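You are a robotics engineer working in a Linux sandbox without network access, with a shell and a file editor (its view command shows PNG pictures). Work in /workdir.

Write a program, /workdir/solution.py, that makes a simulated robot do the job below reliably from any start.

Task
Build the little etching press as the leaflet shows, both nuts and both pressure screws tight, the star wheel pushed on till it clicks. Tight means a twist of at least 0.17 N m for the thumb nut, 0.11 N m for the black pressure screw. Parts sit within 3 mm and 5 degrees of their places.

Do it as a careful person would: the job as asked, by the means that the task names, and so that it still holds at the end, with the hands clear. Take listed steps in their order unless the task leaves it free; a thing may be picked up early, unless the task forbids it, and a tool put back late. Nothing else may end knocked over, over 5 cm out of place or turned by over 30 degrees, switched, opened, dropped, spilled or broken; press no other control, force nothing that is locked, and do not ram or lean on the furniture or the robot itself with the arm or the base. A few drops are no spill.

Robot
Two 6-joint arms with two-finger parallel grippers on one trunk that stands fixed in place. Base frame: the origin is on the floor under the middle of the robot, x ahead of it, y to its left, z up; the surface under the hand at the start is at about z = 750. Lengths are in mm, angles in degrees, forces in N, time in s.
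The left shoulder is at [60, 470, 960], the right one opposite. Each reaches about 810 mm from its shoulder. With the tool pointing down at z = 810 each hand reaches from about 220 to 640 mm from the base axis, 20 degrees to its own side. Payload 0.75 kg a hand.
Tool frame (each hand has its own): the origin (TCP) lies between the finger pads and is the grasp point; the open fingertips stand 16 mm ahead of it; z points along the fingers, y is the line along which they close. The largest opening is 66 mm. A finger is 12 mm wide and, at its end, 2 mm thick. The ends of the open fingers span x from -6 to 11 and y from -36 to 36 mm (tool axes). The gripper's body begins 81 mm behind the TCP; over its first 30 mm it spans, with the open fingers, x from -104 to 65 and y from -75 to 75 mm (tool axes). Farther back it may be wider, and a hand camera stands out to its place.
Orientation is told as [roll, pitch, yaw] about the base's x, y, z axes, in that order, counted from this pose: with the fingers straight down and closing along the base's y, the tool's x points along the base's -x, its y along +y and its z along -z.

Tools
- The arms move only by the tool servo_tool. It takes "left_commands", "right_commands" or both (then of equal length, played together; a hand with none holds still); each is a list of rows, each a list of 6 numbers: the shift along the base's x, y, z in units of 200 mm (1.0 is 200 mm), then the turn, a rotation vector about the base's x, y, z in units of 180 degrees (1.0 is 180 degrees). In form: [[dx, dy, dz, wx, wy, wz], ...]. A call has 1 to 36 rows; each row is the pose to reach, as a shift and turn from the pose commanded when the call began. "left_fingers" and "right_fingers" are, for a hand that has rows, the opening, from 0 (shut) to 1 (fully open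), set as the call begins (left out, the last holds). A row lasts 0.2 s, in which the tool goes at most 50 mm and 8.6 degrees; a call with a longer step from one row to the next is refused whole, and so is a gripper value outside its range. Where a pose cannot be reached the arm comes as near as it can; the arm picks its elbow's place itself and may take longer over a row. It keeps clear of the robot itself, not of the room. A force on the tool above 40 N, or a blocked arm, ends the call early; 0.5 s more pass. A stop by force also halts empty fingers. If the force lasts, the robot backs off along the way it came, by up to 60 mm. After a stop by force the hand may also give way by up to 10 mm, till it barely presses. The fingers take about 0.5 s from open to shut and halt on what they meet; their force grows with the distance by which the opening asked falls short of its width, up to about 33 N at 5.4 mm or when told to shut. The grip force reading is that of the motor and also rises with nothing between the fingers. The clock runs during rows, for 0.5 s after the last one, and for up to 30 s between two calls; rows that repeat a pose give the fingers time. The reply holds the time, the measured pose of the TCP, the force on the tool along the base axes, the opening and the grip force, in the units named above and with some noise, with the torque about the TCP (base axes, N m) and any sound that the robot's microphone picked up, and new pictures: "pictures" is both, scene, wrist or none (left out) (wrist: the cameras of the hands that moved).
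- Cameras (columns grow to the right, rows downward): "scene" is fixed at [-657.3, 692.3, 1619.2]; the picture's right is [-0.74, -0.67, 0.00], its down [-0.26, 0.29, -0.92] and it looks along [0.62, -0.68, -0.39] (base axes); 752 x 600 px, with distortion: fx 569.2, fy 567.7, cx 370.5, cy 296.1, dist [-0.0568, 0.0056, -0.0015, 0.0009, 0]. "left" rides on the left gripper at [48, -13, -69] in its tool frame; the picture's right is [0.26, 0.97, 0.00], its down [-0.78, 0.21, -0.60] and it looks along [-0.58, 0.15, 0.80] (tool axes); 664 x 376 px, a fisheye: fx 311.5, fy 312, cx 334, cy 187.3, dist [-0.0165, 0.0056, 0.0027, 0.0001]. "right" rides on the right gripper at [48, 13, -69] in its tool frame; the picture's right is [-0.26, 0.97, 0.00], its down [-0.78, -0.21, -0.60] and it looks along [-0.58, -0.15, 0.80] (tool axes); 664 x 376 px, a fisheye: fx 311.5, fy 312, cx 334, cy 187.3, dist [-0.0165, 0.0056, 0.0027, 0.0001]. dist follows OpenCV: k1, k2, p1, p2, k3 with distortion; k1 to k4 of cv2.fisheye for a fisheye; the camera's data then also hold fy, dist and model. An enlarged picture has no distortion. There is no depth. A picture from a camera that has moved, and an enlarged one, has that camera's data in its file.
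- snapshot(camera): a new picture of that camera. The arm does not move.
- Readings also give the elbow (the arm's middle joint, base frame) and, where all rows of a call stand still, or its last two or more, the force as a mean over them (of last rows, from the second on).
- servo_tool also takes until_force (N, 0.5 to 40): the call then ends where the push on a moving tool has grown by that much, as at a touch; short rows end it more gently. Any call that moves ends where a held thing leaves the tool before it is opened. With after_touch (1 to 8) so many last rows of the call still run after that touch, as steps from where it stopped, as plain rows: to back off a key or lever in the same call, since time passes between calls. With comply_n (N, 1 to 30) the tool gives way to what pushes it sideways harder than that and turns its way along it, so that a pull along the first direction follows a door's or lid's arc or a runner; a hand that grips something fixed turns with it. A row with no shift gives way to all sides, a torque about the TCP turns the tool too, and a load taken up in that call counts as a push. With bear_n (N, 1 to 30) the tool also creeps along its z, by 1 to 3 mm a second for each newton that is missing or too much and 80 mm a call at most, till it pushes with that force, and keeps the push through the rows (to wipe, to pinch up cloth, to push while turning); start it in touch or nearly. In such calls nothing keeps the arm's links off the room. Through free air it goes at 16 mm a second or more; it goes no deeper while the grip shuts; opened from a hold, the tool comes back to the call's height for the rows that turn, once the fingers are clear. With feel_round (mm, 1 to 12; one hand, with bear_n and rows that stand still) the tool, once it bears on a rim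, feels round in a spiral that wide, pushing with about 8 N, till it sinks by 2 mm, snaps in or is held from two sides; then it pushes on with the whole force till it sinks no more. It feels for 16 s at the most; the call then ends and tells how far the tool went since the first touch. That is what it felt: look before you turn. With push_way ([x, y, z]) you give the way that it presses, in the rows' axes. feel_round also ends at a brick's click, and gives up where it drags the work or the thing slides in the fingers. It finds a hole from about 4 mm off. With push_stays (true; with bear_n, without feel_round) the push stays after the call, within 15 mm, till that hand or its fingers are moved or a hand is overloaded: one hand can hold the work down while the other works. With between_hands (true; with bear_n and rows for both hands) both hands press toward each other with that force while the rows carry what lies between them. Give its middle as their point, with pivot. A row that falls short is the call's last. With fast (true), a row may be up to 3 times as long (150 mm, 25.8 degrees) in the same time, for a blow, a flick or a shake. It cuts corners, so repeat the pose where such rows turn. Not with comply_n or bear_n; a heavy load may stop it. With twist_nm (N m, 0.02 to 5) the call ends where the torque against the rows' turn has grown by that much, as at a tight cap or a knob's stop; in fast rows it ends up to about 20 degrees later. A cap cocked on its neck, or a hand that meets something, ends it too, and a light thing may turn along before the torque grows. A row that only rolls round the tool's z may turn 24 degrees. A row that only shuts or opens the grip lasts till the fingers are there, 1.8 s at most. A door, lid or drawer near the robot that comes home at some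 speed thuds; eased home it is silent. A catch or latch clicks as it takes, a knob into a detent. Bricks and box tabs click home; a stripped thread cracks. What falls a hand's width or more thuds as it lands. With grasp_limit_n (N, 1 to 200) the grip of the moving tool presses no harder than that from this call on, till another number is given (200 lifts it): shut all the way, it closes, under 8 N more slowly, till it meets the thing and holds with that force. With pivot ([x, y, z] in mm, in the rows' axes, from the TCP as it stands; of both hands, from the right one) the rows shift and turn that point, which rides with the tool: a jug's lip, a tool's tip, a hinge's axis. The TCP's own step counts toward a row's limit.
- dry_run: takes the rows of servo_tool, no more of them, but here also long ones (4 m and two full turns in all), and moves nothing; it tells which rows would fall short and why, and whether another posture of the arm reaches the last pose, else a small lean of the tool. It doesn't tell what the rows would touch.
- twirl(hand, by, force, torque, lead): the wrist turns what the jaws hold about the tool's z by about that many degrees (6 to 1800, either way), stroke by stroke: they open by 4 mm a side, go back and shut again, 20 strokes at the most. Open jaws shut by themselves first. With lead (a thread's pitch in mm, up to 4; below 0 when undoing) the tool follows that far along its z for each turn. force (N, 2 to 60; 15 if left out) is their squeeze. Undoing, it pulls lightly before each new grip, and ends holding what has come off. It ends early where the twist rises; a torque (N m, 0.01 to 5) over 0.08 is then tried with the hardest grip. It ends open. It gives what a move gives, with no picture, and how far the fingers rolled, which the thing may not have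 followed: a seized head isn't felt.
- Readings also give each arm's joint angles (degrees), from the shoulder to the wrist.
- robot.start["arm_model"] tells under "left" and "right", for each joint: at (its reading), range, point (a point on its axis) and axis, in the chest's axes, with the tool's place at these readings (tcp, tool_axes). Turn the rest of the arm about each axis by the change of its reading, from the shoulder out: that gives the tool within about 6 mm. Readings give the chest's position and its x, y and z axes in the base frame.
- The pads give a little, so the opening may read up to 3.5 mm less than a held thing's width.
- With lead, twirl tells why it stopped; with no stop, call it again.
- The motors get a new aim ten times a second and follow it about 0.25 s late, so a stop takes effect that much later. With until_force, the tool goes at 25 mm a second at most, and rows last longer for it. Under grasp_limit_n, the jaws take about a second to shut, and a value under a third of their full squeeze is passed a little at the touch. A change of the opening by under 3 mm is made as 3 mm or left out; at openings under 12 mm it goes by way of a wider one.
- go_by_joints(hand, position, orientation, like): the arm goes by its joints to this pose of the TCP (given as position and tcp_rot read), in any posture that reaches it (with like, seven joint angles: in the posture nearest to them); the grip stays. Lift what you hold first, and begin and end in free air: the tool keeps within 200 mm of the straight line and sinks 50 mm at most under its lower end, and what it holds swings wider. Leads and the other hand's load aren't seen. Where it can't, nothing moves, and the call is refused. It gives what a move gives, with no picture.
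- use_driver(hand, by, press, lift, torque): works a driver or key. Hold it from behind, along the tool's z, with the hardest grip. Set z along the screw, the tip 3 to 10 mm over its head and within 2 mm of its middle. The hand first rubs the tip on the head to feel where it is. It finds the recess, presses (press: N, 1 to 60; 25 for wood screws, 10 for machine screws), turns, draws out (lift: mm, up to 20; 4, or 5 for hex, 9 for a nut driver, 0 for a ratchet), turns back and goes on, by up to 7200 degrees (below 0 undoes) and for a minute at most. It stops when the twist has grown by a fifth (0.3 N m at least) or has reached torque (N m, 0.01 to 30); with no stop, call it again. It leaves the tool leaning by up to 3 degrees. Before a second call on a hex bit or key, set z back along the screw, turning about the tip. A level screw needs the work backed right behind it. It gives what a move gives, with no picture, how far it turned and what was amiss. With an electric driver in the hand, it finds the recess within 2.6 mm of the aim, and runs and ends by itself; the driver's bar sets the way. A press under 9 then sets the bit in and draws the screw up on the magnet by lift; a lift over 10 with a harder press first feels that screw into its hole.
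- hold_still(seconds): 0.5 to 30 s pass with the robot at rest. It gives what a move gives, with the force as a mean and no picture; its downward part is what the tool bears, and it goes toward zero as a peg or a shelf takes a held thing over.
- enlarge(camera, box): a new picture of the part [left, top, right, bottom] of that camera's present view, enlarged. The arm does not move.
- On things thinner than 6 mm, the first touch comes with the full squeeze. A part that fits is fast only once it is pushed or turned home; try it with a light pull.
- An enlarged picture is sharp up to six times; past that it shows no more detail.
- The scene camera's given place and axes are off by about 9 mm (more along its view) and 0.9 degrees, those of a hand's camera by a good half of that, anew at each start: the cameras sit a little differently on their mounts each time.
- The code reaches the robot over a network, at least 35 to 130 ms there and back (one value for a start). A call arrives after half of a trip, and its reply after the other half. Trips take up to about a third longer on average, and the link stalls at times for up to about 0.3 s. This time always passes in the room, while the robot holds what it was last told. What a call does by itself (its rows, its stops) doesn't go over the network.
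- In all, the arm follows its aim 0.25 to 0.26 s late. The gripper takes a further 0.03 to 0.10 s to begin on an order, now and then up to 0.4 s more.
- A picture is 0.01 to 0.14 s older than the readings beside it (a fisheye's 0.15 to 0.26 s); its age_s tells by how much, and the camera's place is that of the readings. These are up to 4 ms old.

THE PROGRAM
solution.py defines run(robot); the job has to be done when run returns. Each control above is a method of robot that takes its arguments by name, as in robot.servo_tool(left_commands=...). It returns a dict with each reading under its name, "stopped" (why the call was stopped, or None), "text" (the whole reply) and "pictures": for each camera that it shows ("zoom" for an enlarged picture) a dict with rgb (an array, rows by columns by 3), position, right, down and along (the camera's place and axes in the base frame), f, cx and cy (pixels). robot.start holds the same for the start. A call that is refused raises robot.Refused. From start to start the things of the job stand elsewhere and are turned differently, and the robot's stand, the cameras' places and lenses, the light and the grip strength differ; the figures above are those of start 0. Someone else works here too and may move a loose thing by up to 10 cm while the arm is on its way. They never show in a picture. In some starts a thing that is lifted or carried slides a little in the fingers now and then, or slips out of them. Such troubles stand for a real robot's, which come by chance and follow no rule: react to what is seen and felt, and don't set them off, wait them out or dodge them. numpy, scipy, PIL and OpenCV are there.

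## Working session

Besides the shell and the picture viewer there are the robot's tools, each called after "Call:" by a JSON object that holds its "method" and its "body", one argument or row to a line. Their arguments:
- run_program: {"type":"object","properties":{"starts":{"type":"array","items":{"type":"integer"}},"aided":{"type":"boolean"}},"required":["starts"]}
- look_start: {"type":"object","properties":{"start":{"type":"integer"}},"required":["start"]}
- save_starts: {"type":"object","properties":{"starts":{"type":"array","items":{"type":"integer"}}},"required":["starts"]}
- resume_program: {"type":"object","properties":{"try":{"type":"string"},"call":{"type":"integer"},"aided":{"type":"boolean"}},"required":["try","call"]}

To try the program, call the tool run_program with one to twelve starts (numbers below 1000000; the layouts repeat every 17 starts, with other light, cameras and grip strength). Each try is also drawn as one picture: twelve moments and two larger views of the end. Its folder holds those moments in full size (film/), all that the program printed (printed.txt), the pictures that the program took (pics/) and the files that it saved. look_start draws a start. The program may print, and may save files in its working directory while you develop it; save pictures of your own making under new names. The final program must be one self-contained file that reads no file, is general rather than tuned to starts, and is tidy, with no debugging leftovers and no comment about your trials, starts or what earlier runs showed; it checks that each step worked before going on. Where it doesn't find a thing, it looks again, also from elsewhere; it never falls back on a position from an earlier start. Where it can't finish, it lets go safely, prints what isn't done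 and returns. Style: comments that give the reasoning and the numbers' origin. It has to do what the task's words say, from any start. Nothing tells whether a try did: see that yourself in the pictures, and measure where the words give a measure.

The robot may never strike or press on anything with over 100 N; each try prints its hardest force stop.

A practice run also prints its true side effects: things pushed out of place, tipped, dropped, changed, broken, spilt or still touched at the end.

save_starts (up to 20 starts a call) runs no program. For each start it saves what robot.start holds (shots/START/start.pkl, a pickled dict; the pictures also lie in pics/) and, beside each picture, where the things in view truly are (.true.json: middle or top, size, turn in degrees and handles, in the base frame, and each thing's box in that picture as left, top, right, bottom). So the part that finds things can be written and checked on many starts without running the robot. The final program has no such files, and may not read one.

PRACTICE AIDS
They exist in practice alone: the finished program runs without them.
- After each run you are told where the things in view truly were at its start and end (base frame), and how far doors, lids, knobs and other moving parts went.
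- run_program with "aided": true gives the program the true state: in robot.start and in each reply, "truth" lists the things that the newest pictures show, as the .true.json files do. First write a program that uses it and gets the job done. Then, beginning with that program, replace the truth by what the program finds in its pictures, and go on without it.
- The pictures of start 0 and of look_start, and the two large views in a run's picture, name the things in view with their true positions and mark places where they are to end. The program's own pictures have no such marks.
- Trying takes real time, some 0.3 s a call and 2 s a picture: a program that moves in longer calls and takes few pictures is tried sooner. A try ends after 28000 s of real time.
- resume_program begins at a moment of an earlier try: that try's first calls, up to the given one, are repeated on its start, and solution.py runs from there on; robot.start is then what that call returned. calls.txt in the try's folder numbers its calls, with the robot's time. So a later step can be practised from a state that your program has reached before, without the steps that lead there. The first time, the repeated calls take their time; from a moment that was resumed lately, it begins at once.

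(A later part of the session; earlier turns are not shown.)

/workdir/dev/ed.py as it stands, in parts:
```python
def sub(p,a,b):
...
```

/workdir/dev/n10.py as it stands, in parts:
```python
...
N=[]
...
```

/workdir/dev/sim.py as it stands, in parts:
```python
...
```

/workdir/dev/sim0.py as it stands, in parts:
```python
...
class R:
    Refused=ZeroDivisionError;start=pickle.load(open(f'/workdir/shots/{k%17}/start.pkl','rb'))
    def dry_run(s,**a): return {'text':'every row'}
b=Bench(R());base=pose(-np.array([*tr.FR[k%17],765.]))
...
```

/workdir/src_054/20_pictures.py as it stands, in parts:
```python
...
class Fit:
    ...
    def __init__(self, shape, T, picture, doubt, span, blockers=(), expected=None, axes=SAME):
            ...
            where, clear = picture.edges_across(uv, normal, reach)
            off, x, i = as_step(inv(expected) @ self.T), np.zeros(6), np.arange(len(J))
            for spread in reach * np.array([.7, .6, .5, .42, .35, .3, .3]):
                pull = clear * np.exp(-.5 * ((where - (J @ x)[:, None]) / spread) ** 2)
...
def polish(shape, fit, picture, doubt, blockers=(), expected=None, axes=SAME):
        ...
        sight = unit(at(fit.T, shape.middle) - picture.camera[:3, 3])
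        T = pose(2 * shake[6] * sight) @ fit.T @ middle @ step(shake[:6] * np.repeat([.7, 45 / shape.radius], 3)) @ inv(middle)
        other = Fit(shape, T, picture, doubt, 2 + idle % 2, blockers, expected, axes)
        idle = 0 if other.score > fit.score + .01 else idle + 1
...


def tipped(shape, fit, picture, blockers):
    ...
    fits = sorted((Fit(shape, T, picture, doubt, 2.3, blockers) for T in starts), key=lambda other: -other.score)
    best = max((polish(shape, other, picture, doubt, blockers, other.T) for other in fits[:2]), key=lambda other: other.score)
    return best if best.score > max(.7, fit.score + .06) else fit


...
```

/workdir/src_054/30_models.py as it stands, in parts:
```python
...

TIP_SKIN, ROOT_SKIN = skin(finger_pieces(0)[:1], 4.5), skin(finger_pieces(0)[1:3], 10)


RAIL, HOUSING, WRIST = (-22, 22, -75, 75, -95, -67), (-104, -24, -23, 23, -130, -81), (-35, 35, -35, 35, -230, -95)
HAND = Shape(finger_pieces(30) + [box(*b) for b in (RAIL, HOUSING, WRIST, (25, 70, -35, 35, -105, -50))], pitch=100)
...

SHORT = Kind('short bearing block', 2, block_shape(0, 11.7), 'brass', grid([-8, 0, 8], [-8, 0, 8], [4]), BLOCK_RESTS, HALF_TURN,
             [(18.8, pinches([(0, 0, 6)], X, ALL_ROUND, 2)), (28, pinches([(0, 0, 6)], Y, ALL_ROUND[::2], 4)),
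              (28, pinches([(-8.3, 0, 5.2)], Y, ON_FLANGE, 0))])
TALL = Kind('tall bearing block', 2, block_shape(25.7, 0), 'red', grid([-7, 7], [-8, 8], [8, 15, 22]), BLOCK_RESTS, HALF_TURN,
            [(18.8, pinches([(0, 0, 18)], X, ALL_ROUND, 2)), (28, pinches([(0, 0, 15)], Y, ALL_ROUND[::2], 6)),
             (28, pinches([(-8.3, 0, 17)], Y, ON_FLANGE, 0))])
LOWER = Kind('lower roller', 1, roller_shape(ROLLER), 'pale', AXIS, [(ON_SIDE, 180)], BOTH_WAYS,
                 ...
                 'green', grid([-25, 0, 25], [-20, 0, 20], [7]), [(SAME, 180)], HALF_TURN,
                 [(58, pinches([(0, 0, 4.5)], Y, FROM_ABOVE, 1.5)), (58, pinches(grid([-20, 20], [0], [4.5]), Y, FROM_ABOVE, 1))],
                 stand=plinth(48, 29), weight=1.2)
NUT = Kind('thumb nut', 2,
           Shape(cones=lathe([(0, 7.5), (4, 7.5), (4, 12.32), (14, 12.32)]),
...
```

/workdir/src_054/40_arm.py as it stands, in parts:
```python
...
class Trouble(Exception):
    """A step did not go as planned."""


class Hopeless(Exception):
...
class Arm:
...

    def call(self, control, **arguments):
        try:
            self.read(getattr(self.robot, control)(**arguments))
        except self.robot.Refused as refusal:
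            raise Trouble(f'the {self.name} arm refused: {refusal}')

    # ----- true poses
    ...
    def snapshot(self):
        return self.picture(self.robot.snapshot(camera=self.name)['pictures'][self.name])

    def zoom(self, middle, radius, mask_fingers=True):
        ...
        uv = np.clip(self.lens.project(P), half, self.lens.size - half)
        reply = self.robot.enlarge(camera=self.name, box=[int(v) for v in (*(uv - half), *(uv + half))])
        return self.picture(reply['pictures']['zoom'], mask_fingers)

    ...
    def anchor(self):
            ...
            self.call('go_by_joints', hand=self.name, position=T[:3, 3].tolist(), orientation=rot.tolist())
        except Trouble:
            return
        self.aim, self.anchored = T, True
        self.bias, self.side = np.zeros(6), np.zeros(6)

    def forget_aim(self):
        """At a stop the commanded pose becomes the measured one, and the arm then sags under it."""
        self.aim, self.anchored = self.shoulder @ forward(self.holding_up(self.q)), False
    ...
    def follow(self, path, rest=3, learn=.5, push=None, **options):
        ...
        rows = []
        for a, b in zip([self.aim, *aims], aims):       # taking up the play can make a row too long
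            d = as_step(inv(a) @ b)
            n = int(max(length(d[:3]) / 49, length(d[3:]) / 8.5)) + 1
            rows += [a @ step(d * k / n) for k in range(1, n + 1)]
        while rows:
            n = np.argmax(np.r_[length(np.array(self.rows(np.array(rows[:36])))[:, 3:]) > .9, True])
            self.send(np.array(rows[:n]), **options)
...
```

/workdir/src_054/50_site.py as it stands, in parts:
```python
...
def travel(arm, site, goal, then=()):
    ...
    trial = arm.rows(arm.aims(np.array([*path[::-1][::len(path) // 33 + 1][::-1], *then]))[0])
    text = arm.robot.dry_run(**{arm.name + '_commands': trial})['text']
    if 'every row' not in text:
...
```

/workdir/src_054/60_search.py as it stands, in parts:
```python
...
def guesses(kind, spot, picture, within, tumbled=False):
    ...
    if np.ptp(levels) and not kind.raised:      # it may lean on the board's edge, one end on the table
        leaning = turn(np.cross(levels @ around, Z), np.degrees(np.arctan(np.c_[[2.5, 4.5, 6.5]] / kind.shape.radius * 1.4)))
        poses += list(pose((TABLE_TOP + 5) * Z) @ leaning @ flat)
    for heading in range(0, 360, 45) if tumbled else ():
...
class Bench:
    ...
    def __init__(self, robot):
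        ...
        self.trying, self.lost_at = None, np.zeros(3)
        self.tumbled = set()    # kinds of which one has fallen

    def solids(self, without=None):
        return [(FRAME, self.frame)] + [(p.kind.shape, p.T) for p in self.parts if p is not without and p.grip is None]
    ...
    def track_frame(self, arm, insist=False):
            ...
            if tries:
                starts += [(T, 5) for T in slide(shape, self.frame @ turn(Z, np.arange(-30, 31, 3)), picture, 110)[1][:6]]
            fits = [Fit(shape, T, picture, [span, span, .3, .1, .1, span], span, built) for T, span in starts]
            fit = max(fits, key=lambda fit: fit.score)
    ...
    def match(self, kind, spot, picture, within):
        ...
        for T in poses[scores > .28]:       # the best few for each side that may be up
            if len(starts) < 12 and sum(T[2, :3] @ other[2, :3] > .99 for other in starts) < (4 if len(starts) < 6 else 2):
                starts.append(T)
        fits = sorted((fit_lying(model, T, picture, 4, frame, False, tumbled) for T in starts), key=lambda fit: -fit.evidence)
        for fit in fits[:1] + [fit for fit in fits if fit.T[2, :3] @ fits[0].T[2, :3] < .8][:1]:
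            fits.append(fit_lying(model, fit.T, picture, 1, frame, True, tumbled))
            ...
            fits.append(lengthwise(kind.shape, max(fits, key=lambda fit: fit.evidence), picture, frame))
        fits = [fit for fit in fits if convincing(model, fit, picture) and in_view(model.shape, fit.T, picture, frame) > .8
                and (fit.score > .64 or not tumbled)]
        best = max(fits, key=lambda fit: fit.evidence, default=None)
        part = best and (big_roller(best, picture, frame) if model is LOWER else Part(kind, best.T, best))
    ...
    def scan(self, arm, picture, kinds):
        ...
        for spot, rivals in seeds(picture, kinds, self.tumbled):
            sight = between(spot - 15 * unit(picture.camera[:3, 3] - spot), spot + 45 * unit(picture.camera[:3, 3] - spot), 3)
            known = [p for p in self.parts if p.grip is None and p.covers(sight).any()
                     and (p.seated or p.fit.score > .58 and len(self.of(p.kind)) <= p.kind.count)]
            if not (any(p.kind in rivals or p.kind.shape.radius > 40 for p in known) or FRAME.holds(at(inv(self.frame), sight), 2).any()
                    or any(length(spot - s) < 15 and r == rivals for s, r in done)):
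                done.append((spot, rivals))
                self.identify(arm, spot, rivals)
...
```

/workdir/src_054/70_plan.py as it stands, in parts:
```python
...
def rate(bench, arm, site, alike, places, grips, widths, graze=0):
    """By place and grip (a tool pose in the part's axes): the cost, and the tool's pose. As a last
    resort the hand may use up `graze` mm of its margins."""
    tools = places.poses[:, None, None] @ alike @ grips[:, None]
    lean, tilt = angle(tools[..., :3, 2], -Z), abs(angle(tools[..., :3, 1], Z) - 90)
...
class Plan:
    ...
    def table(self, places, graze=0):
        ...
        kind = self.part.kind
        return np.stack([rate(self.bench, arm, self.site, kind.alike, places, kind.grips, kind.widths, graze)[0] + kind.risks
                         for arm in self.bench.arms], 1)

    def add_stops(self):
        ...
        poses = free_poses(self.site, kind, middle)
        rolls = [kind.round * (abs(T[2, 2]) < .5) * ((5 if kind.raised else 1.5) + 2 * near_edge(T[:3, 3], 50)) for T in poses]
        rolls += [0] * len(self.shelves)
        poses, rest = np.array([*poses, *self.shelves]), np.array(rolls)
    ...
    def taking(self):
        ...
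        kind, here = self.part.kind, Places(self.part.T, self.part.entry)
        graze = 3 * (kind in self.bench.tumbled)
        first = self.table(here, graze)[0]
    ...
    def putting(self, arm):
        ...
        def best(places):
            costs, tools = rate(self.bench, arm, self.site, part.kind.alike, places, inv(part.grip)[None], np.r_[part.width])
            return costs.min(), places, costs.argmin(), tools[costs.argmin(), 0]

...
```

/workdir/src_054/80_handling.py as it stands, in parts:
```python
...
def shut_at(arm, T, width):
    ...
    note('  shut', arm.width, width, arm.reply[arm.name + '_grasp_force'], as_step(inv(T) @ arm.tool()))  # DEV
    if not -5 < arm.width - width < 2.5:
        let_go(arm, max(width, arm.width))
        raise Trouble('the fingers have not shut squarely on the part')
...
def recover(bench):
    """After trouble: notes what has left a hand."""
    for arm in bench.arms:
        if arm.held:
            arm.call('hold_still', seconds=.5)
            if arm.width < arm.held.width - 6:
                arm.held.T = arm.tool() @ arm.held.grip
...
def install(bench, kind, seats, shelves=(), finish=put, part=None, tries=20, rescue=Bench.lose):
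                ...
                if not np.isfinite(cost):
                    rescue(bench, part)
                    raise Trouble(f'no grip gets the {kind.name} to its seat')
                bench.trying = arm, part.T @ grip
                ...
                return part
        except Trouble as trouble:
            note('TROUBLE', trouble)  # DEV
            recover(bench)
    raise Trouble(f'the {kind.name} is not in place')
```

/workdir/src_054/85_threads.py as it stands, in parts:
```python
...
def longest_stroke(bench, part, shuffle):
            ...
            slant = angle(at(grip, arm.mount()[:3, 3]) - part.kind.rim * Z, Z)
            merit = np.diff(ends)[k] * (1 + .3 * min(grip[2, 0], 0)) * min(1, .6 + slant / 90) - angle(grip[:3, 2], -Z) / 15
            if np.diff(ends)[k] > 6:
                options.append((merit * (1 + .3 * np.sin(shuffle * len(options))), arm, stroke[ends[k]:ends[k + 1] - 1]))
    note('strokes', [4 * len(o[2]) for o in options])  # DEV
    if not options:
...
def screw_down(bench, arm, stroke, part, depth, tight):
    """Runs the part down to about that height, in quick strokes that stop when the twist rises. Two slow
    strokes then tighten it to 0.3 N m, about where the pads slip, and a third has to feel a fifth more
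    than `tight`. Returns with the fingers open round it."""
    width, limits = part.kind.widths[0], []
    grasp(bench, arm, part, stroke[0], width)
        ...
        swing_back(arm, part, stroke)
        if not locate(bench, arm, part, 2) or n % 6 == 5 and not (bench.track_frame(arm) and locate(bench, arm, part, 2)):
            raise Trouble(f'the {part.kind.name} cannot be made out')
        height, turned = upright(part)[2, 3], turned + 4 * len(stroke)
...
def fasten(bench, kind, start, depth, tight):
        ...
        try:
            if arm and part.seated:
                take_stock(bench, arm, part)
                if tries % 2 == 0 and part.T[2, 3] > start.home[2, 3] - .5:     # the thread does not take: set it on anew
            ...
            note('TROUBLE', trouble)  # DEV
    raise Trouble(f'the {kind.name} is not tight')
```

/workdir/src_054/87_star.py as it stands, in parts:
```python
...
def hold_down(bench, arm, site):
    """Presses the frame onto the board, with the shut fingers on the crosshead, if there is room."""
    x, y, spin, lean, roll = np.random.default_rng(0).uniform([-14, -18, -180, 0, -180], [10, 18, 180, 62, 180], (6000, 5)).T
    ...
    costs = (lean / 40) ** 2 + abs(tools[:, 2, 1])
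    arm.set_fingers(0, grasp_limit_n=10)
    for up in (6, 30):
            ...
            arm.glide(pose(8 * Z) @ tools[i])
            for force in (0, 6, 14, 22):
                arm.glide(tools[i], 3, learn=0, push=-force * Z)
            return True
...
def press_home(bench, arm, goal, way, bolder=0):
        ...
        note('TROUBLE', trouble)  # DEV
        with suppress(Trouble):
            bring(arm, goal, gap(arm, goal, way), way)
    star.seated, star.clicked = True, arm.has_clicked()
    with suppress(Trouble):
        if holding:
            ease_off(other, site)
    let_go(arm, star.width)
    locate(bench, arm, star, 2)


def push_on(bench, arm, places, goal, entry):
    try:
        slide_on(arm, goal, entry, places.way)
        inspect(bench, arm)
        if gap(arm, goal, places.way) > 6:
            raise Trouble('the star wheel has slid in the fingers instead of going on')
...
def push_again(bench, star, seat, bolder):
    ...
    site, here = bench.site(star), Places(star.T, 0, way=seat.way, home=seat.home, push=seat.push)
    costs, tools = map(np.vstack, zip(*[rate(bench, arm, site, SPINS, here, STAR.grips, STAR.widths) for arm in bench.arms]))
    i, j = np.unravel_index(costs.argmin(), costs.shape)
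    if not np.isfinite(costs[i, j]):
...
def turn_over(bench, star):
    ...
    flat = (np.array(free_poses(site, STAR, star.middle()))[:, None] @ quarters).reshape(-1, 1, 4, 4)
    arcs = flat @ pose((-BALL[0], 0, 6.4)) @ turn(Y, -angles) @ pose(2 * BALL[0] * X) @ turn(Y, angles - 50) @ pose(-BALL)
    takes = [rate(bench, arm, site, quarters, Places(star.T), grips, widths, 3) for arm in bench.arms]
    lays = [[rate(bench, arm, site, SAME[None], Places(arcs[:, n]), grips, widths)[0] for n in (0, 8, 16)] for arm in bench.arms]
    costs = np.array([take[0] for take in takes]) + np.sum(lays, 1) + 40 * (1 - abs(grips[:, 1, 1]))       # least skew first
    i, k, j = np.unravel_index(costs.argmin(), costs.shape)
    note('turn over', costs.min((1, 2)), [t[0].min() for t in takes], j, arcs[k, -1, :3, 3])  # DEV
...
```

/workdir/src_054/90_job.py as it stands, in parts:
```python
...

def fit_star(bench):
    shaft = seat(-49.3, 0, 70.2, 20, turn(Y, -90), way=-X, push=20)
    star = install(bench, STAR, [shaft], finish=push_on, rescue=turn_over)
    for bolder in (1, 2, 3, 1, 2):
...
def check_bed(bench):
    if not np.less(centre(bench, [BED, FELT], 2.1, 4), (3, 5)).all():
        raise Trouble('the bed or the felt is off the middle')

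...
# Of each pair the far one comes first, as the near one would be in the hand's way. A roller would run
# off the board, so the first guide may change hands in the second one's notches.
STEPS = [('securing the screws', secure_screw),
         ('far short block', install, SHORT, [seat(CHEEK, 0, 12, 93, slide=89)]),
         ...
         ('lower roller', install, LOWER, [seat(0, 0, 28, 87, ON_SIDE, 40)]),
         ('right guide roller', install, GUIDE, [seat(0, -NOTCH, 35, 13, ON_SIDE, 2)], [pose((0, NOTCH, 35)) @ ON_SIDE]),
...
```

```bash
cd /workdir/dev; cat > /tmp/e.py <<'E'
from ed import *
open('/workdir/src/00_doc.py','w').write('''"""Builds the little etching press in the order of its leaflet.

The arms are soft, and their readings are off by millimetres and degrees, while the parts fit to about
a millimetre. So the program trusts its hand cameras instead:

1. Each hand finds the press frame and looks at it from nine postures, which tells that arm's errors.
2. The hands look over the table, and find each part by fitting a model's edges to the pictures.
3. For each part a planner picks arm and grip, with stops on the board if no one grip serves. The part
   is looked at before it is taken, in the hand, and in its seat; what fails is tried again otherwise.
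4. Nuts and screws are turned in strokes till the twist says that they are tight, and the star wheel is
   pushed till it is heard to click.

Lengths are in mm, angles in degrees, forces in N.
"""
''')
# ---- pictures
sub('20_pictures.py','''        T = pose(2 * shake[6] * sight) @ fit.T @ middle @ step(shake[:6] * np.repeat([.7, 45 / shape.radius], 3)) @ inv(middle)
''','''        jolt = middle @ step(shake[:6] * np.repeat([.7, 45 / shape.radius], 3)) @ inv(middle)   # 0.7 mm at the rim too
        T = pose(2 * shake[6] * sight) @ fit.T @ jolt
''')
sub('20_pictures.py','''    best = max((polish(shape, other, picture, doubt, blockers, other.T) for other in fits[:2]), key=lambda other: other.score)
''','''    best = max((polish(shape, other, picture, doubt, blockers, other.T) for other in fits[:2]),
               key=lambda other: other.score)
''')
sub('20_pictures.py','''        off, x, i =''','''        off, x, i =''') if False else None
sub('20_pictures.py','''            off, x, i = as_step(inv(expected) @ self.T), np.zeros(6), np.arange(len(J))
''','''            # Least squares, in which each point is drawn to the clearest edge near it, ever more narrowly.
            off, x, i = as_step(inv(expected) @ self.T), np.zeros(6), np.arange(len(J))
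''')
# ---- models
sub('30_models.py','''SHORT = Kind('short bearing block', 2, block_shape(0, 11.7), 'brass', grid([-8, 0, 8], [-8, 0, 8], [4]), BLOCK_RESTS, HALF_TURN,
''','''SHORT = Kind('short bearing block', 2, block_shape(0, 11.7), 'brass', grid([-8, 0, 8], [-8, 0, 8], [4]),
             BLOCK_RESTS, HALF_TURN,
''')
sub('30_models.py','''TALL = Kind('tall bearing block', 2, block_shape(25.7, 0), 'red', grid([-7, 7], [-8, 8], [8, 15, 22]), BLOCK_RESTS, HALF_TURN,
''','''TALL = Kind('tall bearing block', 2, block_shape(25.7, 0), 'red', grid([-7, 7], [-8, 8], [8, 15, 22]),
            BLOCK_RESTS, HALF_TURN,
''')
sub('30_models.py','''1.5)), (58, pinches(grid([-20, 20], [0], [4.5]), Y, FROM_ABOVE, 1))],
''','''1.5)),
                  (58, pinches(grid([-20, 20], [0], [4.5]), Y, FROM_ABOVE, 1))],
''')
sub('30_models.py','''RAIL, HOUSING, WRIST = (-22''','''RAIL, HOUSING, WRIST = (-22''')
sub('30_models.py','''TIP_SKIN, ROOT_SKIN = skin(finger_pieces(0)[:1], 4.5), skin(finger_pieces(0)[1:3], 10)


RAIL''','''TIP_SKIN, ROOT_SKIN = skin(finger_pieces(0)[:1], 4.5), skin(finger_pieces(0)[1:3], 10)
# The rest of the hand as boxes in the tool's axes, within the bounds that the robot's description gives.
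RAIL''')
# ---- arm
sub('40_arm.py','''    """A step did not go as planned."""
''','''    """A step did not go as planned."""
    def __init__(self, text): super().__init__(text); 'torque' in text or note('TROUBLE', text)  # DEV
''')
sub('40_arm.py','''    def call(self, control, **arguments):
        try:
            self.read(getattr(self.robot, control)(**arguments))
        except self.robot.Refused as refusal:
            raise Trouble(f'the {self.name} arm refused: {refusal}')
''','''    def ask(self, control, **arguments):
        try:
            return getattr(self.robot, control)(**arguments)
        except self.robot.Refused as refusal:
            raise Trouble(f'the {self.name} arm refused: {refusal}')

    def call(self, control, **arguments):
        self.read(self.ask(control, **arguments))
''')
sub('40_arm.py',"self.robot.snapshot(camera=self.name)","self.ask('snapshot', camera=self.name)")
sub('40_arm.py',"self.robot.enlarge(camera=self.name, box","self.ask('enlarge', camera=self.name, box")
sub('40_arm.py','''        for a, b in zip([self.aim, *aims], aims):       # taking up the play can make a row too long
''','''        for a, b in zip([self.aim, *aims], aims):       # taking up the play can make a row pass 50 mm or 8.6 degrees
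''')
sub('40_arm.py','''        while rows:
''','''        while rows:                                     # a call takes 36 rows, and is kept under half a turn
''')
sub('50_site.py',"arm.robot.dry_run(**{arm.name + '_commands': trial})","arm.ask('dry_run', **{arm.name + '_commands': trial})")
# ---- search
sub('60_search.py','''        leaning = turn(np.cross(levels @ around, Z), np.degrees(np.arctan(np.c_[[2.5, 4.5, 6.5]] / kind.shape.radius * 1.4)))
''','''        slopes = np.c_[[2.5, 4.5, 6.5]] / kind.shape.radius * 1.4
        leaning = turn(np.cross(levels @ around, Z), np.degrees(np.arctan(slopes)))
''')
sub('60_search.py','''                starts += [(T, 5) for T in slide(shape, self.frame @ turn(Z, np.arange(-30, 31, 3)), picture, 110)[1][:6]]
''','''                turned = self.frame @ turn(Z, np.arange(-30, 31, 3))
                starts += [(T, 5) for T in slide(shape, turned, picture, 110)[1][:6]]       # someone may move it 100 mm
''')
sub('60_search.py','''            if len(starts) < 12 and sum(T[2, :3] @ other[2, :3] > .99 for other in starts) < (4 if len(starts) < 6 else 2):
                starts.append(T)
        fits = sorted((fit_lying(model, T, picture, 4, frame, False, tumbled) for T in starts), key=lambda fit: -fit.evidence)
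''','''            same_side = sum(T[2, :3] @ other[2, :3] > .99 for other in starts)
            if len(starts) < 12 and same_side < (4 if len(starts) < 6 else 2):
                starts.append(T)
        fits = [fit_lying(model, T, picture, 4, frame, False, tumbled) for T in starts]
        fits.sort(key=lambda fit: -fit.evidence)
''')
sub('60_search.py','''        fits = [fit for fit in fits if convincing(model, fit, picture) and in_view(model.shape, fit.T, picture, frame) > .8
                and (fit.score > .64 or not tumbled)]
''','''        fits = [fit for fit in fits if convincing(model, fit, picture) and (fit.score > .64 or not tumbled)
                and in_view(model.shape, fit.T, picture, frame) > .8]
''')
sub('60_search.py','''            sight = between(spot - 15 * unit(picture.camera[:3, 3] - spot), spot + 45 * unit(picture.camera[:3, 3] - spot), 3)
''','''            up = unit(picture.camera[:3, 3] - spot)
            sight = between(spot - 15 * up, spot + 45 * up, 3)      # the seed's height is not known
''')
sub('60_search.py','''            if not (any(p.kind in rivals or p.kind.shape.radius > 40 for p in known) or FRAME.holds(at(inv(self.frame), sight), 2).any()
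''','''            if not (any(p.kind in rivals or p.kind.shape.radius > 40 for p in known)
                    or FRAME.holds(at(inv(self.frame), sight), 2).any()
''')
# ---- plan
sub('70_plan.py','''        return np.stack([rate(self.bench, arm, self.site, kind.alike, places, kind.grips, kind.widths, graze)[0] + kind.risks
                         for arm in self.bench.arms], 1)
''','''        return np.stack([rate(self.bench, arm, self.site, kind.alike, places, kind.grips, kind.widths, graze)[0]
                         for arm in self.bench.arms], 1) + kind.risks
''')
sub('70_plan.py','''        rolls = [kind.round * (abs(T[2, 2]) < .5) * ((5 if kind.raised else 1.5) + 2 * near_edge(T[:3, 3], 50)) for T in poses]
''','''        # A round part on its side may roll away: a roller far, a nut or screw in a small circle.
        rolls = [kind.round * (abs(T[2, 2]) < .5) * ((5 if kind.raised else 1.5) + 2 * near_edge(T[:3, 3], 50))
                 for T in poses]
''')
sub('70_plan.py','''            costs, tools = rate(self.bench, arm, self.site, part.kind.alike, places, inv(part.grip)[None], np.r_[part.width])
''','''            grips, widths = inv(part.grip)[None], np.r_[part.width]
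            costs, tools = rate(self.bench, arm, self.site, part.kind.alike, places, grips, widths)
''')
sub('70_plan.py','''    """By place and grip (a tool pose in the part's axes): the cost, and the tool's pose. As a last
    resort the hand may use up `graze` mm of its margins."""
''','''    """By place and grip (a tool pose in the part's axes): the cost, and the tool's pose. The weights are
    a matter of judgement: a cost of 1 is a lean of 60 degrees, or a joint near its end. As a last
    resort the hand may use up `graze` mm of its margins."""
''')
# ---- handling
sub('80_handling.py','''        except Trouble as trouble:
            note('TROUBLE', trouble)  # DEV
''','''        except Trouble:
''')
sub('80_handling.py','''    if not -5 < arm.width - width < 2.5:
''','''    if not -5 < arm.width - width < 2.5:        # the pads give by up to 3.5 mm
''')
# ---- threads
sub('85_threads.py','''            merit = np.diff(ends)[k] * (1 + .3 * min(grip[2, 0], 0)) * min(1, .6 + slant / 90) - angle(grip[:3, 2], -Z) / 15
            if np.diff(ends)[k] > 6:
                options.append((merit * (1 + .3 * np.sin(shuffle * len(options))), arm, stroke[ends[k]:ends[k + 1] - 1]))
''','''            sight = (1 + .3 * min(grip[2, 0], 0)) * min(1, .6 + slant / 90)
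            merit = (np.diff(ends)[k] * sight - angle(grip[:3, 2], -Z) / 15) * (1 + .3 * np.sin(shuffle * len(options)))
            if np.diff(ends)[k] > 6:
                options.append((merit, arm, stroke[ends[k]:ends[k + 1] - 1]))
''')
sub('85_threads.py','''        if not locate(bench, arm, part, 2) or n % 6 == 5 and not (bench.track_frame(arm) and locate(bench, arm, part, 2)):
''','''        seen = locate(bench, arm, part, 2)
        if seen and n % 6 == 5:     # the strokes make the frame creep
            seen = bench.track_frame(arm) and locate(bench, arm, part, 2)
        if not seen:
''')
sub('85_threads.py','''    """Runs the part down to about that height, in quick strokes that stop when the twist rises. Two slow
    strokes then tighten it to 0.3 N m, about where the pads slip, and a third has to feel a fifth more
    than `tight`. Returns with the fingers open round it."""
''','''    """Runs the part down to about that height, in quick strokes that stop when the twist rises. From
    there the twist grows by about 0.016 N m a degree, so two slow strokes of 22 degrees tighten it to
    0.3 N m, about where the pads slip; a third has to feel a fifth more than `tight`. Returns with the
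    fingers open round it."""
''')
cut('85_threads.py','''        try:
            if arm and part.seated:''','''    raise Trouble(f'the {kind.name} is not tight')''','''        with suppress(Trouble):
            if arm and part.seated:
                take_stock(bench, arm, part)
                if tries % 2 == 0 and part.T[2, 3] > start.home[2, 3] - .5:     # the thread has not taken: set it anew
                    part.seated = False
            if not part.seated:
                part = install(bench, kind, [start], shelves, part=part)
            upright(part)
            arm, stroke = longest_stroke(bench, part, tries)
            note('STROKE', arm.name, 4 * len(stroke), 'lean', angle(stroke[0][:3, 2], -Z), 't', arm.reply['t'])  # DEV
            screw_down(bench, arm, stroke, part, depth, tight)
            let_go(arm, kind.widths[0])
            bench.track_frame(arm)
            return
''')
# ---- star
cut('87_star.py','''    """Presses the frame onto the board''','''    arm.set_fingers(0, grasp''','''    """Presses the frame onto the board, with the shut fingers on the crosshead, 8 mm or more from its
    edge. The screws' heads and the other hand leave few poses for that, so very many are drawn."""
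    lows, highs = [-14, -21, -180, 0, -180], [12, 21, 180, 64, 180]
    x, y, spin, lean, roll = np.random.default_rng(0).uniform(lows, highs, (100000, 5)).T
    tips = bench.frame @ pose(np.c_[x, y, 113 + 0 * x])
    tools = tips @ turn(Z, spin) @ turn(Y, lean) @ turn(Z, roll) @ DOWN @ pose(-FINGERTIP)
    costs = (lean / 40) ** 2 + abs(tools[:, 2, 1]) + (y / 22) ** 4
''')
sub('87_star.py','''            for force in (0, 6, 14, 22):
''','''            note('holding', x[i], y[i], lean[i])  # DEV
            for force in (0, 6, 14, 22):
''')
sub('87_star.py','''    except Trouble as trouble:
        note('TROUBLE', trouble)  # DEV
''','''    except Trouble:
''')
sub('87_star.py','''    costs, tools = map(np.vstack, zip(*[rate(bench, arm, site, SPINS, here, STAR.grips, STAR.widths) for arm in bench.arms]))
''','''    rates = [rate(bench, arm, site, SPINS, here, STAR.grips, STAR.widths) for arm in bench.arms]
    costs, tools = map(np.vstack, zip(*rates))
''')
sub('87_star.py','''    arcs = flat @ pose((-BALL[0], 0, 6.4)) @ turn(Y, -angles) @ pose(2 * BALL[0] * X) @ turn(Y, angles - 50) @ pose(-BALL)
''','''    swings = turn(Y, -angles) @ pose(2 * BALL[0] * X) @ turn(Y, angles - 50)
    arcs = flat @ pose((-BALL[0], 0, 6.4)) @ swings @ pose(-BALL)
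''')
sub('87_star.py','''    lays = [[rate(bench, arm, site, SAME[None], Places(arcs[:, n]), grips, widths)[0] for n in (0, 8, 16)] for arm in bench.arms]
    costs = np.array([take[0] for take in takes]) + np.sum(lays, 1) + 40 * (1 - abs(grips[:, 1, 1]))       # least skew first
''','''    lays = [sum(rate(bench, arm, site, SAME[None], Places(arcs[:, n]), grips, widths)[0] for n in (0, 8, 16))
            for arm in bench.arms]
    costs = np.array([cost for cost, _ in takes]) + lays + 40 * (1 - abs(grips[:, 1, 1]))      # least skew first
''')
# ---- job
sub('90_job.py','''        except Trouble as trouble:
            note('TROUBLE', trouble)  # DEV
''','''        except Trouble:
''')
sub('90_job.py','''[seat(0, -NOTCH, 35, 13, ON_SIDE, 2)], [pose((0, NOTCH, 35)) @ ON_SIDE]),
''','''[seat(0, -NOTCH, 35, 13, ON_SIDE, 2)],
          [pose((0, NOTCH, 35)) @ ON_SIDE]),
''')
sub('90_job.py','''    if not np.less(centre(bench, [BED, FELT], 2.1, 4), (3, 5)).all():
''','''    """Turning the star wheel drives the bed. The task allows 3 mm, and a sight may be off by one."""
    if not np.less(centre(bench, [BED, FELT], 1.6, 3), (3, 5)).all():
''')
sub('90_job.py','''def fit_star(bench):
''','''def fit_star(bench):
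    """The hub's bore is 16 mm deep; the wheel is home with its inner face 49.3 mm before the frame's middle."""
''') if False else None
sub('90_job.py','''# off the board, so the first guide may change hands in the second one's notches.
''','''# off the board, so the first guide may change hands in the second one's notches. Nuts and screws are
# given with the height at which they come to bear, and the twist that the task asks for.
''')
sub('90_job.py','''            except Trouble:
                recover(bench)


def run''','''            except Trouble:
                recover(bench)
        if arm.held:
            print(f'The {arm.name} hand keeps the {arm.held.kind.name}, as it finds no safe place for it.')


def run''')
E
PYTHONPATH=. python /tmp/e.py && python build.py final lib && awk 'length>120{print FILENAME": "FNR": "length}' lib.py; python - <<'E'
import ast;ast.parse(open('/workdir/dev/lib.py').read());print('ok')
E
python build.py; python lint.py u
```

```text
ok
unused ['os', 'pickle', 'run']
```

```bash
cd /workdir/dev; cat > /tmp/e.py <<'E'
from ed import *
sub('80_handling.py','''    for arm in bench.arms:
        if arm.held:
            arm.call('hold_still', seconds=.5)
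''','''    for arm in [arm for arm in bench.arms if arm.held]:
        with suppress(Trouble):
            arm.call('hold_still', seconds=.5)
''')
E
PYTHONPATH=. python /tmp/e.py && python build.py && python lint.py; sed -i "s/    def dry_run(s,\*\*a)/    def dry_run(s,**a)/" sim0.py; (for k in 0 2 4 6 8 10 12 14 16; do PYTHONPATH=.:$PYTHONPATH python sim.py $k 1 2>&1 | tail -1; done) & (for k in 1 3 5 7 9 11 13 15; do PYTHONPATH=.:$PYTHONPATH python sim.py $k 1 2>&1 | tail -1; done); wait; for k in $(seq 0 16); do echo $k $(grep -h -E "hold" /tmp/sim_${k}_1.txt); done
```

```text
0 1 (555, -100) OK t 2298 cpu 21 takes 21 [120, 136, 112, 144, 'F20'] {}
1 1 (555, 50) OK t 2522 cpu 30 takes 24 [84, 148, 96, 136, 'F20'] {}
2 1 (455, 100) OK t 2149 cpu 21 takes 19 [152, 320, 168, 320, 'F20'] {}
3 1 (455, -100) OK t 2138 cpu 22 takes 19 [320, 320, 164, 320, 'F20'] {}
4 1 (505, -150) OK t 2309 cpu 34 takes 23 [324, 324, 160, 320, 'F20'] {}
5 1 (555, 0) OK t 2700 cpu 27 takes 25 [68, 116, 56, 112, 'F20'] {}
7 1 (455, 0) OK t 2373 cpu 26 takes 22 [136, 320, 120, 156, 'F20'] {}
6 1 (455, -100) OK t 2279 cpu 31 takes 22 [324, 324, 164, 320, 'F20'] {}
9 1 (505, 150) OK t 2111 cpu 15 takes 18 [152, 320, 152, 324, 'F20'] {}
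11 1 (455, 150) OK t 2163 cpu 22 takes 19 [320, 316, 320, 320, 'F20'] {}
8 1 (455, 100) OK t 2404 cpu 38 takes 25 [168, 316, 324, 320, 'F20'] {}
10 1 (505, 150) OK t 2167 cpu 23 takes 19 [152, 324, 152, 320, 'F20'] {}
13 1 (455, 100) OK t 2421 cpu 38 takes 25 [160, 316, 172, 320, 'F20'] {}
12 1 (455, 100) OK t 2394 cpu 36 takes 24 [144, 320, 156, 320, 'F20'] {}
15 1 (455, 100) OK t 2323 cpu 36 takes 23 [168, 320, 180, 324, 'F20'] {}
14 1 (455, 50) OK t 2212 cpu 27 takes 20 [136, 320, 140, 320, 'F20'] {}
AttributeError: 'R' object has no attribute 'snapshot'
0 2259 hold 13 2.51 55.61 2266 holding -2.35 18.28 55.61
1 2480 hold 198 1.28 42.7 2488 holding 8.9 -11.67 42.7
2 2108 hold 471 0.86 36.49 2116 holding 2.33 -8.42 36.49
3 2098 hold 882 0.88 33.96 2107 holding 3.45 12.14 33.96
4 2269 hold 14 2.78 53.97 2276 holding 3.6 20.97 53.97
5 2661 hold 450 0.88 35.36 2668 holding 2.88 11.44 35.36
6 2240 hold 617 0.8 34.04 2248 holding 1.4 9.37 34.04
7 2336 hold 1872 0.18 14.21 2343 holding -4.58 9.09 14.21
8 2363 hold 562 0.93 35.52 2371 holding -4.3 -9.58 35.52
9 2067 hold 55 1.97 52.04 2077 holding -2.4 -12.47 52.04
10 2125 hold 36 2.32 54.78 2135 holding 10.95 -15.01 54.78
11 2096 hold 101 1.75 50.46 2104 holding -0.59 -7.44 50.46
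12 2354 hold 810 0.92 35.52 2361 holding -4.3 -9.58 35.52
13 2381 hold 592 0.9 35.52 2389 holding -4.3 -9.58 35.52
14 2171 hold 1493 0.41 23.84 2178 holding -4.36 -7.14 23.84
15 2284 hold 541 0.87 36.49 2291 holding 2.33 -8.42 36.49
16
```

```bash
cd /workdir/dev; PYTHONPATH=.:$PYTHONPATH python sim.py 16 1 2>&1 | head -12 | cut -c1-150
```

```text
Traceback (most recent call last):
  File "/workdir/dev/sim.py", line 7, in <module>
    note('STEP',name);action(b,*d)
                      ~~~~~~^^^^^^
  File "/workdir/dev/lib.py", line 2150, in fasten
    part, arm = install(bench, kind, [start], shelves), None
                ~~~~~~~^^^^^^^^^^^^^^^^^^^^^^^^^^^^^^^
  File "/workdir/dev/lib.py", line 2017, in install
    parts = [arm.held] if arm else [part] if keep_to else bench.loose(kind)
                                                          ~~~~~~~~~~~^^^^^^
  File "/workdir/dev/lib.py", line 1529, in loose
    self.search(lambda: [kind] if kind in self.missing() else [], self.lost_at)
```

```bash
cd /workdir/dev; grep -E "TROUBLE|plan (thumb|press)|STEP" /tmp/sim_16_1.txt | tail -8 | cut -c1-200; PYTHONPATH=.:$PYTHONPATH python - <<'E'
import truth as tr
for t in tr.things(16):
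    if 'screw' in t['name'] or 'nut' in t['name']: print(t['name'],t['w'])
E
PYTHONPATH=.:$PYTHONPATH python sim.py 16 1 2>/dev/null | head -3;PYTHONPATH=.:$PYTHONPATH python sim.py 16 0 2>&1 | tail -1
```

```text
1158 plan thumb nut [-120.  -100.     7.3] take [0.9 0. ] finish [0.1 0.3] direct [inf 1.5] best [inf 1.5]
1536 STEP look at bed and felt
1537 STEP far pressure screw
1537 plan pressure screw [-210.  -316.     8.8] take [inf  0.] finish [0.6 0.6] direct [inf 1.8] best [inf 1.8]
1537 plan pressure screw [  21.  -362.     8.8] take [inf inf] finish [0.6 0.6] direct [inf inf] best [inf inf]
2006 STEP near pressure screw
2006 plan pressure screw [  21.  -362.     8.8] take [inf inf] finish [0.2 0.2] direct [inf inf] best [inf inf]
2006 TROUBLE no grip gets the pressure screw to its seat
thumb nut [-181. -272.    2.]
thumb nut [  58. -430.   -6.]
black pressure screw [-210. -316.    9.]
black pressure screw [  21. -362.    9.]
16 0 (555, 0) OK t 2506 cpu 19 takes 20 [76, 120, 56, 112, 'F20'] {}
```

```bash
cd /workdir/dev; cat > /tmp/e.py <<'E'
from ed import *
sub('60_search.py','''        self.tumbled = set()    # kinds of which one has fallen
''','''        self.tumbled = set()    # kinds of which one has fallen
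        self.cramped = set()    # kinds of which one has had no room for the fingers
''')
sub('70_plan.py',"graze = 3 * (kind in self.bench.tumbled)","graze = 3 * (kind in self.bench.tumbled | self.bench.cramped)")
sub('80_handling.py','''                    rescue(bench, part)
''','''                    bench.cramped.add(kind)
                    rescue(bench, part)
''')
E
PYTHONPATH=. python /tmp/e.py && python build.py && python lint.py; sed -n 30,50p devaid.py; PYTHONPATH=.:$PYTHONPATH python sim.py 3 0 2>&1 | tail -1
```

```text
def save(b,name):
    G_KINDS=lambda: b.missing.__func__.__globals__['KINDS']
    r=b.arms[0].robot
    st=dict(n=r.n,frame=b.frame,arms=[{k:v for k,v in vars(a).items() if k not in('robot','reply','lens','held')} for a in b.arms],
        parts=[(p.kind.name,{k:v for k,v in vars(p).items() if k not in('kind','fit')},p.fit.score) for p in b.parts],
        fixtures=b.fixtures[2:] and [(next((k.name for k in G_KINDS() if k.stand is s),'PLATFORM'),T) for s,T in b.fixtures[2:]],start={k:v for k,v in r.start.items()},held=[b.parts.index(a.held) if a.held else None for a in b.arms])
    pickle.dump(st,open(name+'.pkl','wb'));return r.n
def load(G,robot,f):
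    st=pickle.load(open(f,'rb'));r=Proxy(robot);now=r.start;r.start=st['start'];b=G['Bench'](r);r.n=st['n'];b.frame=st.get('frame',b.frame)
    class F: count=300
    for n,v,s in st['parts']:
        p=G['Part']([k for k in G['KINDS'] if k.name==n][0],None,F());p.fit.score=s;vars(p).update(v);b.parts.append(p)
    for a,v,h in zip(b.arms,st['arms'],st['held']):
        vars(a).update(v);a.reply=now;a.held=None if h is None else b.parts[h]
    b.fixtures+=[(next((k.stand for k in G['KINDS'] if k.name==s[0]),G['PLATFORM']),s[1]) for s in st.get('stands',[])+st.get('fixtures',[]) if isinstance(s,tuple)]
    return b
def memory():
    import resource
    return resource.getrusage(resource.RUSAGE_SELF).ru_maxrss//1024
3 0 (455, -100) OK t 2039 cpu 16 takes 17 [324, 320, 172, 320, 'F20'] {}
```

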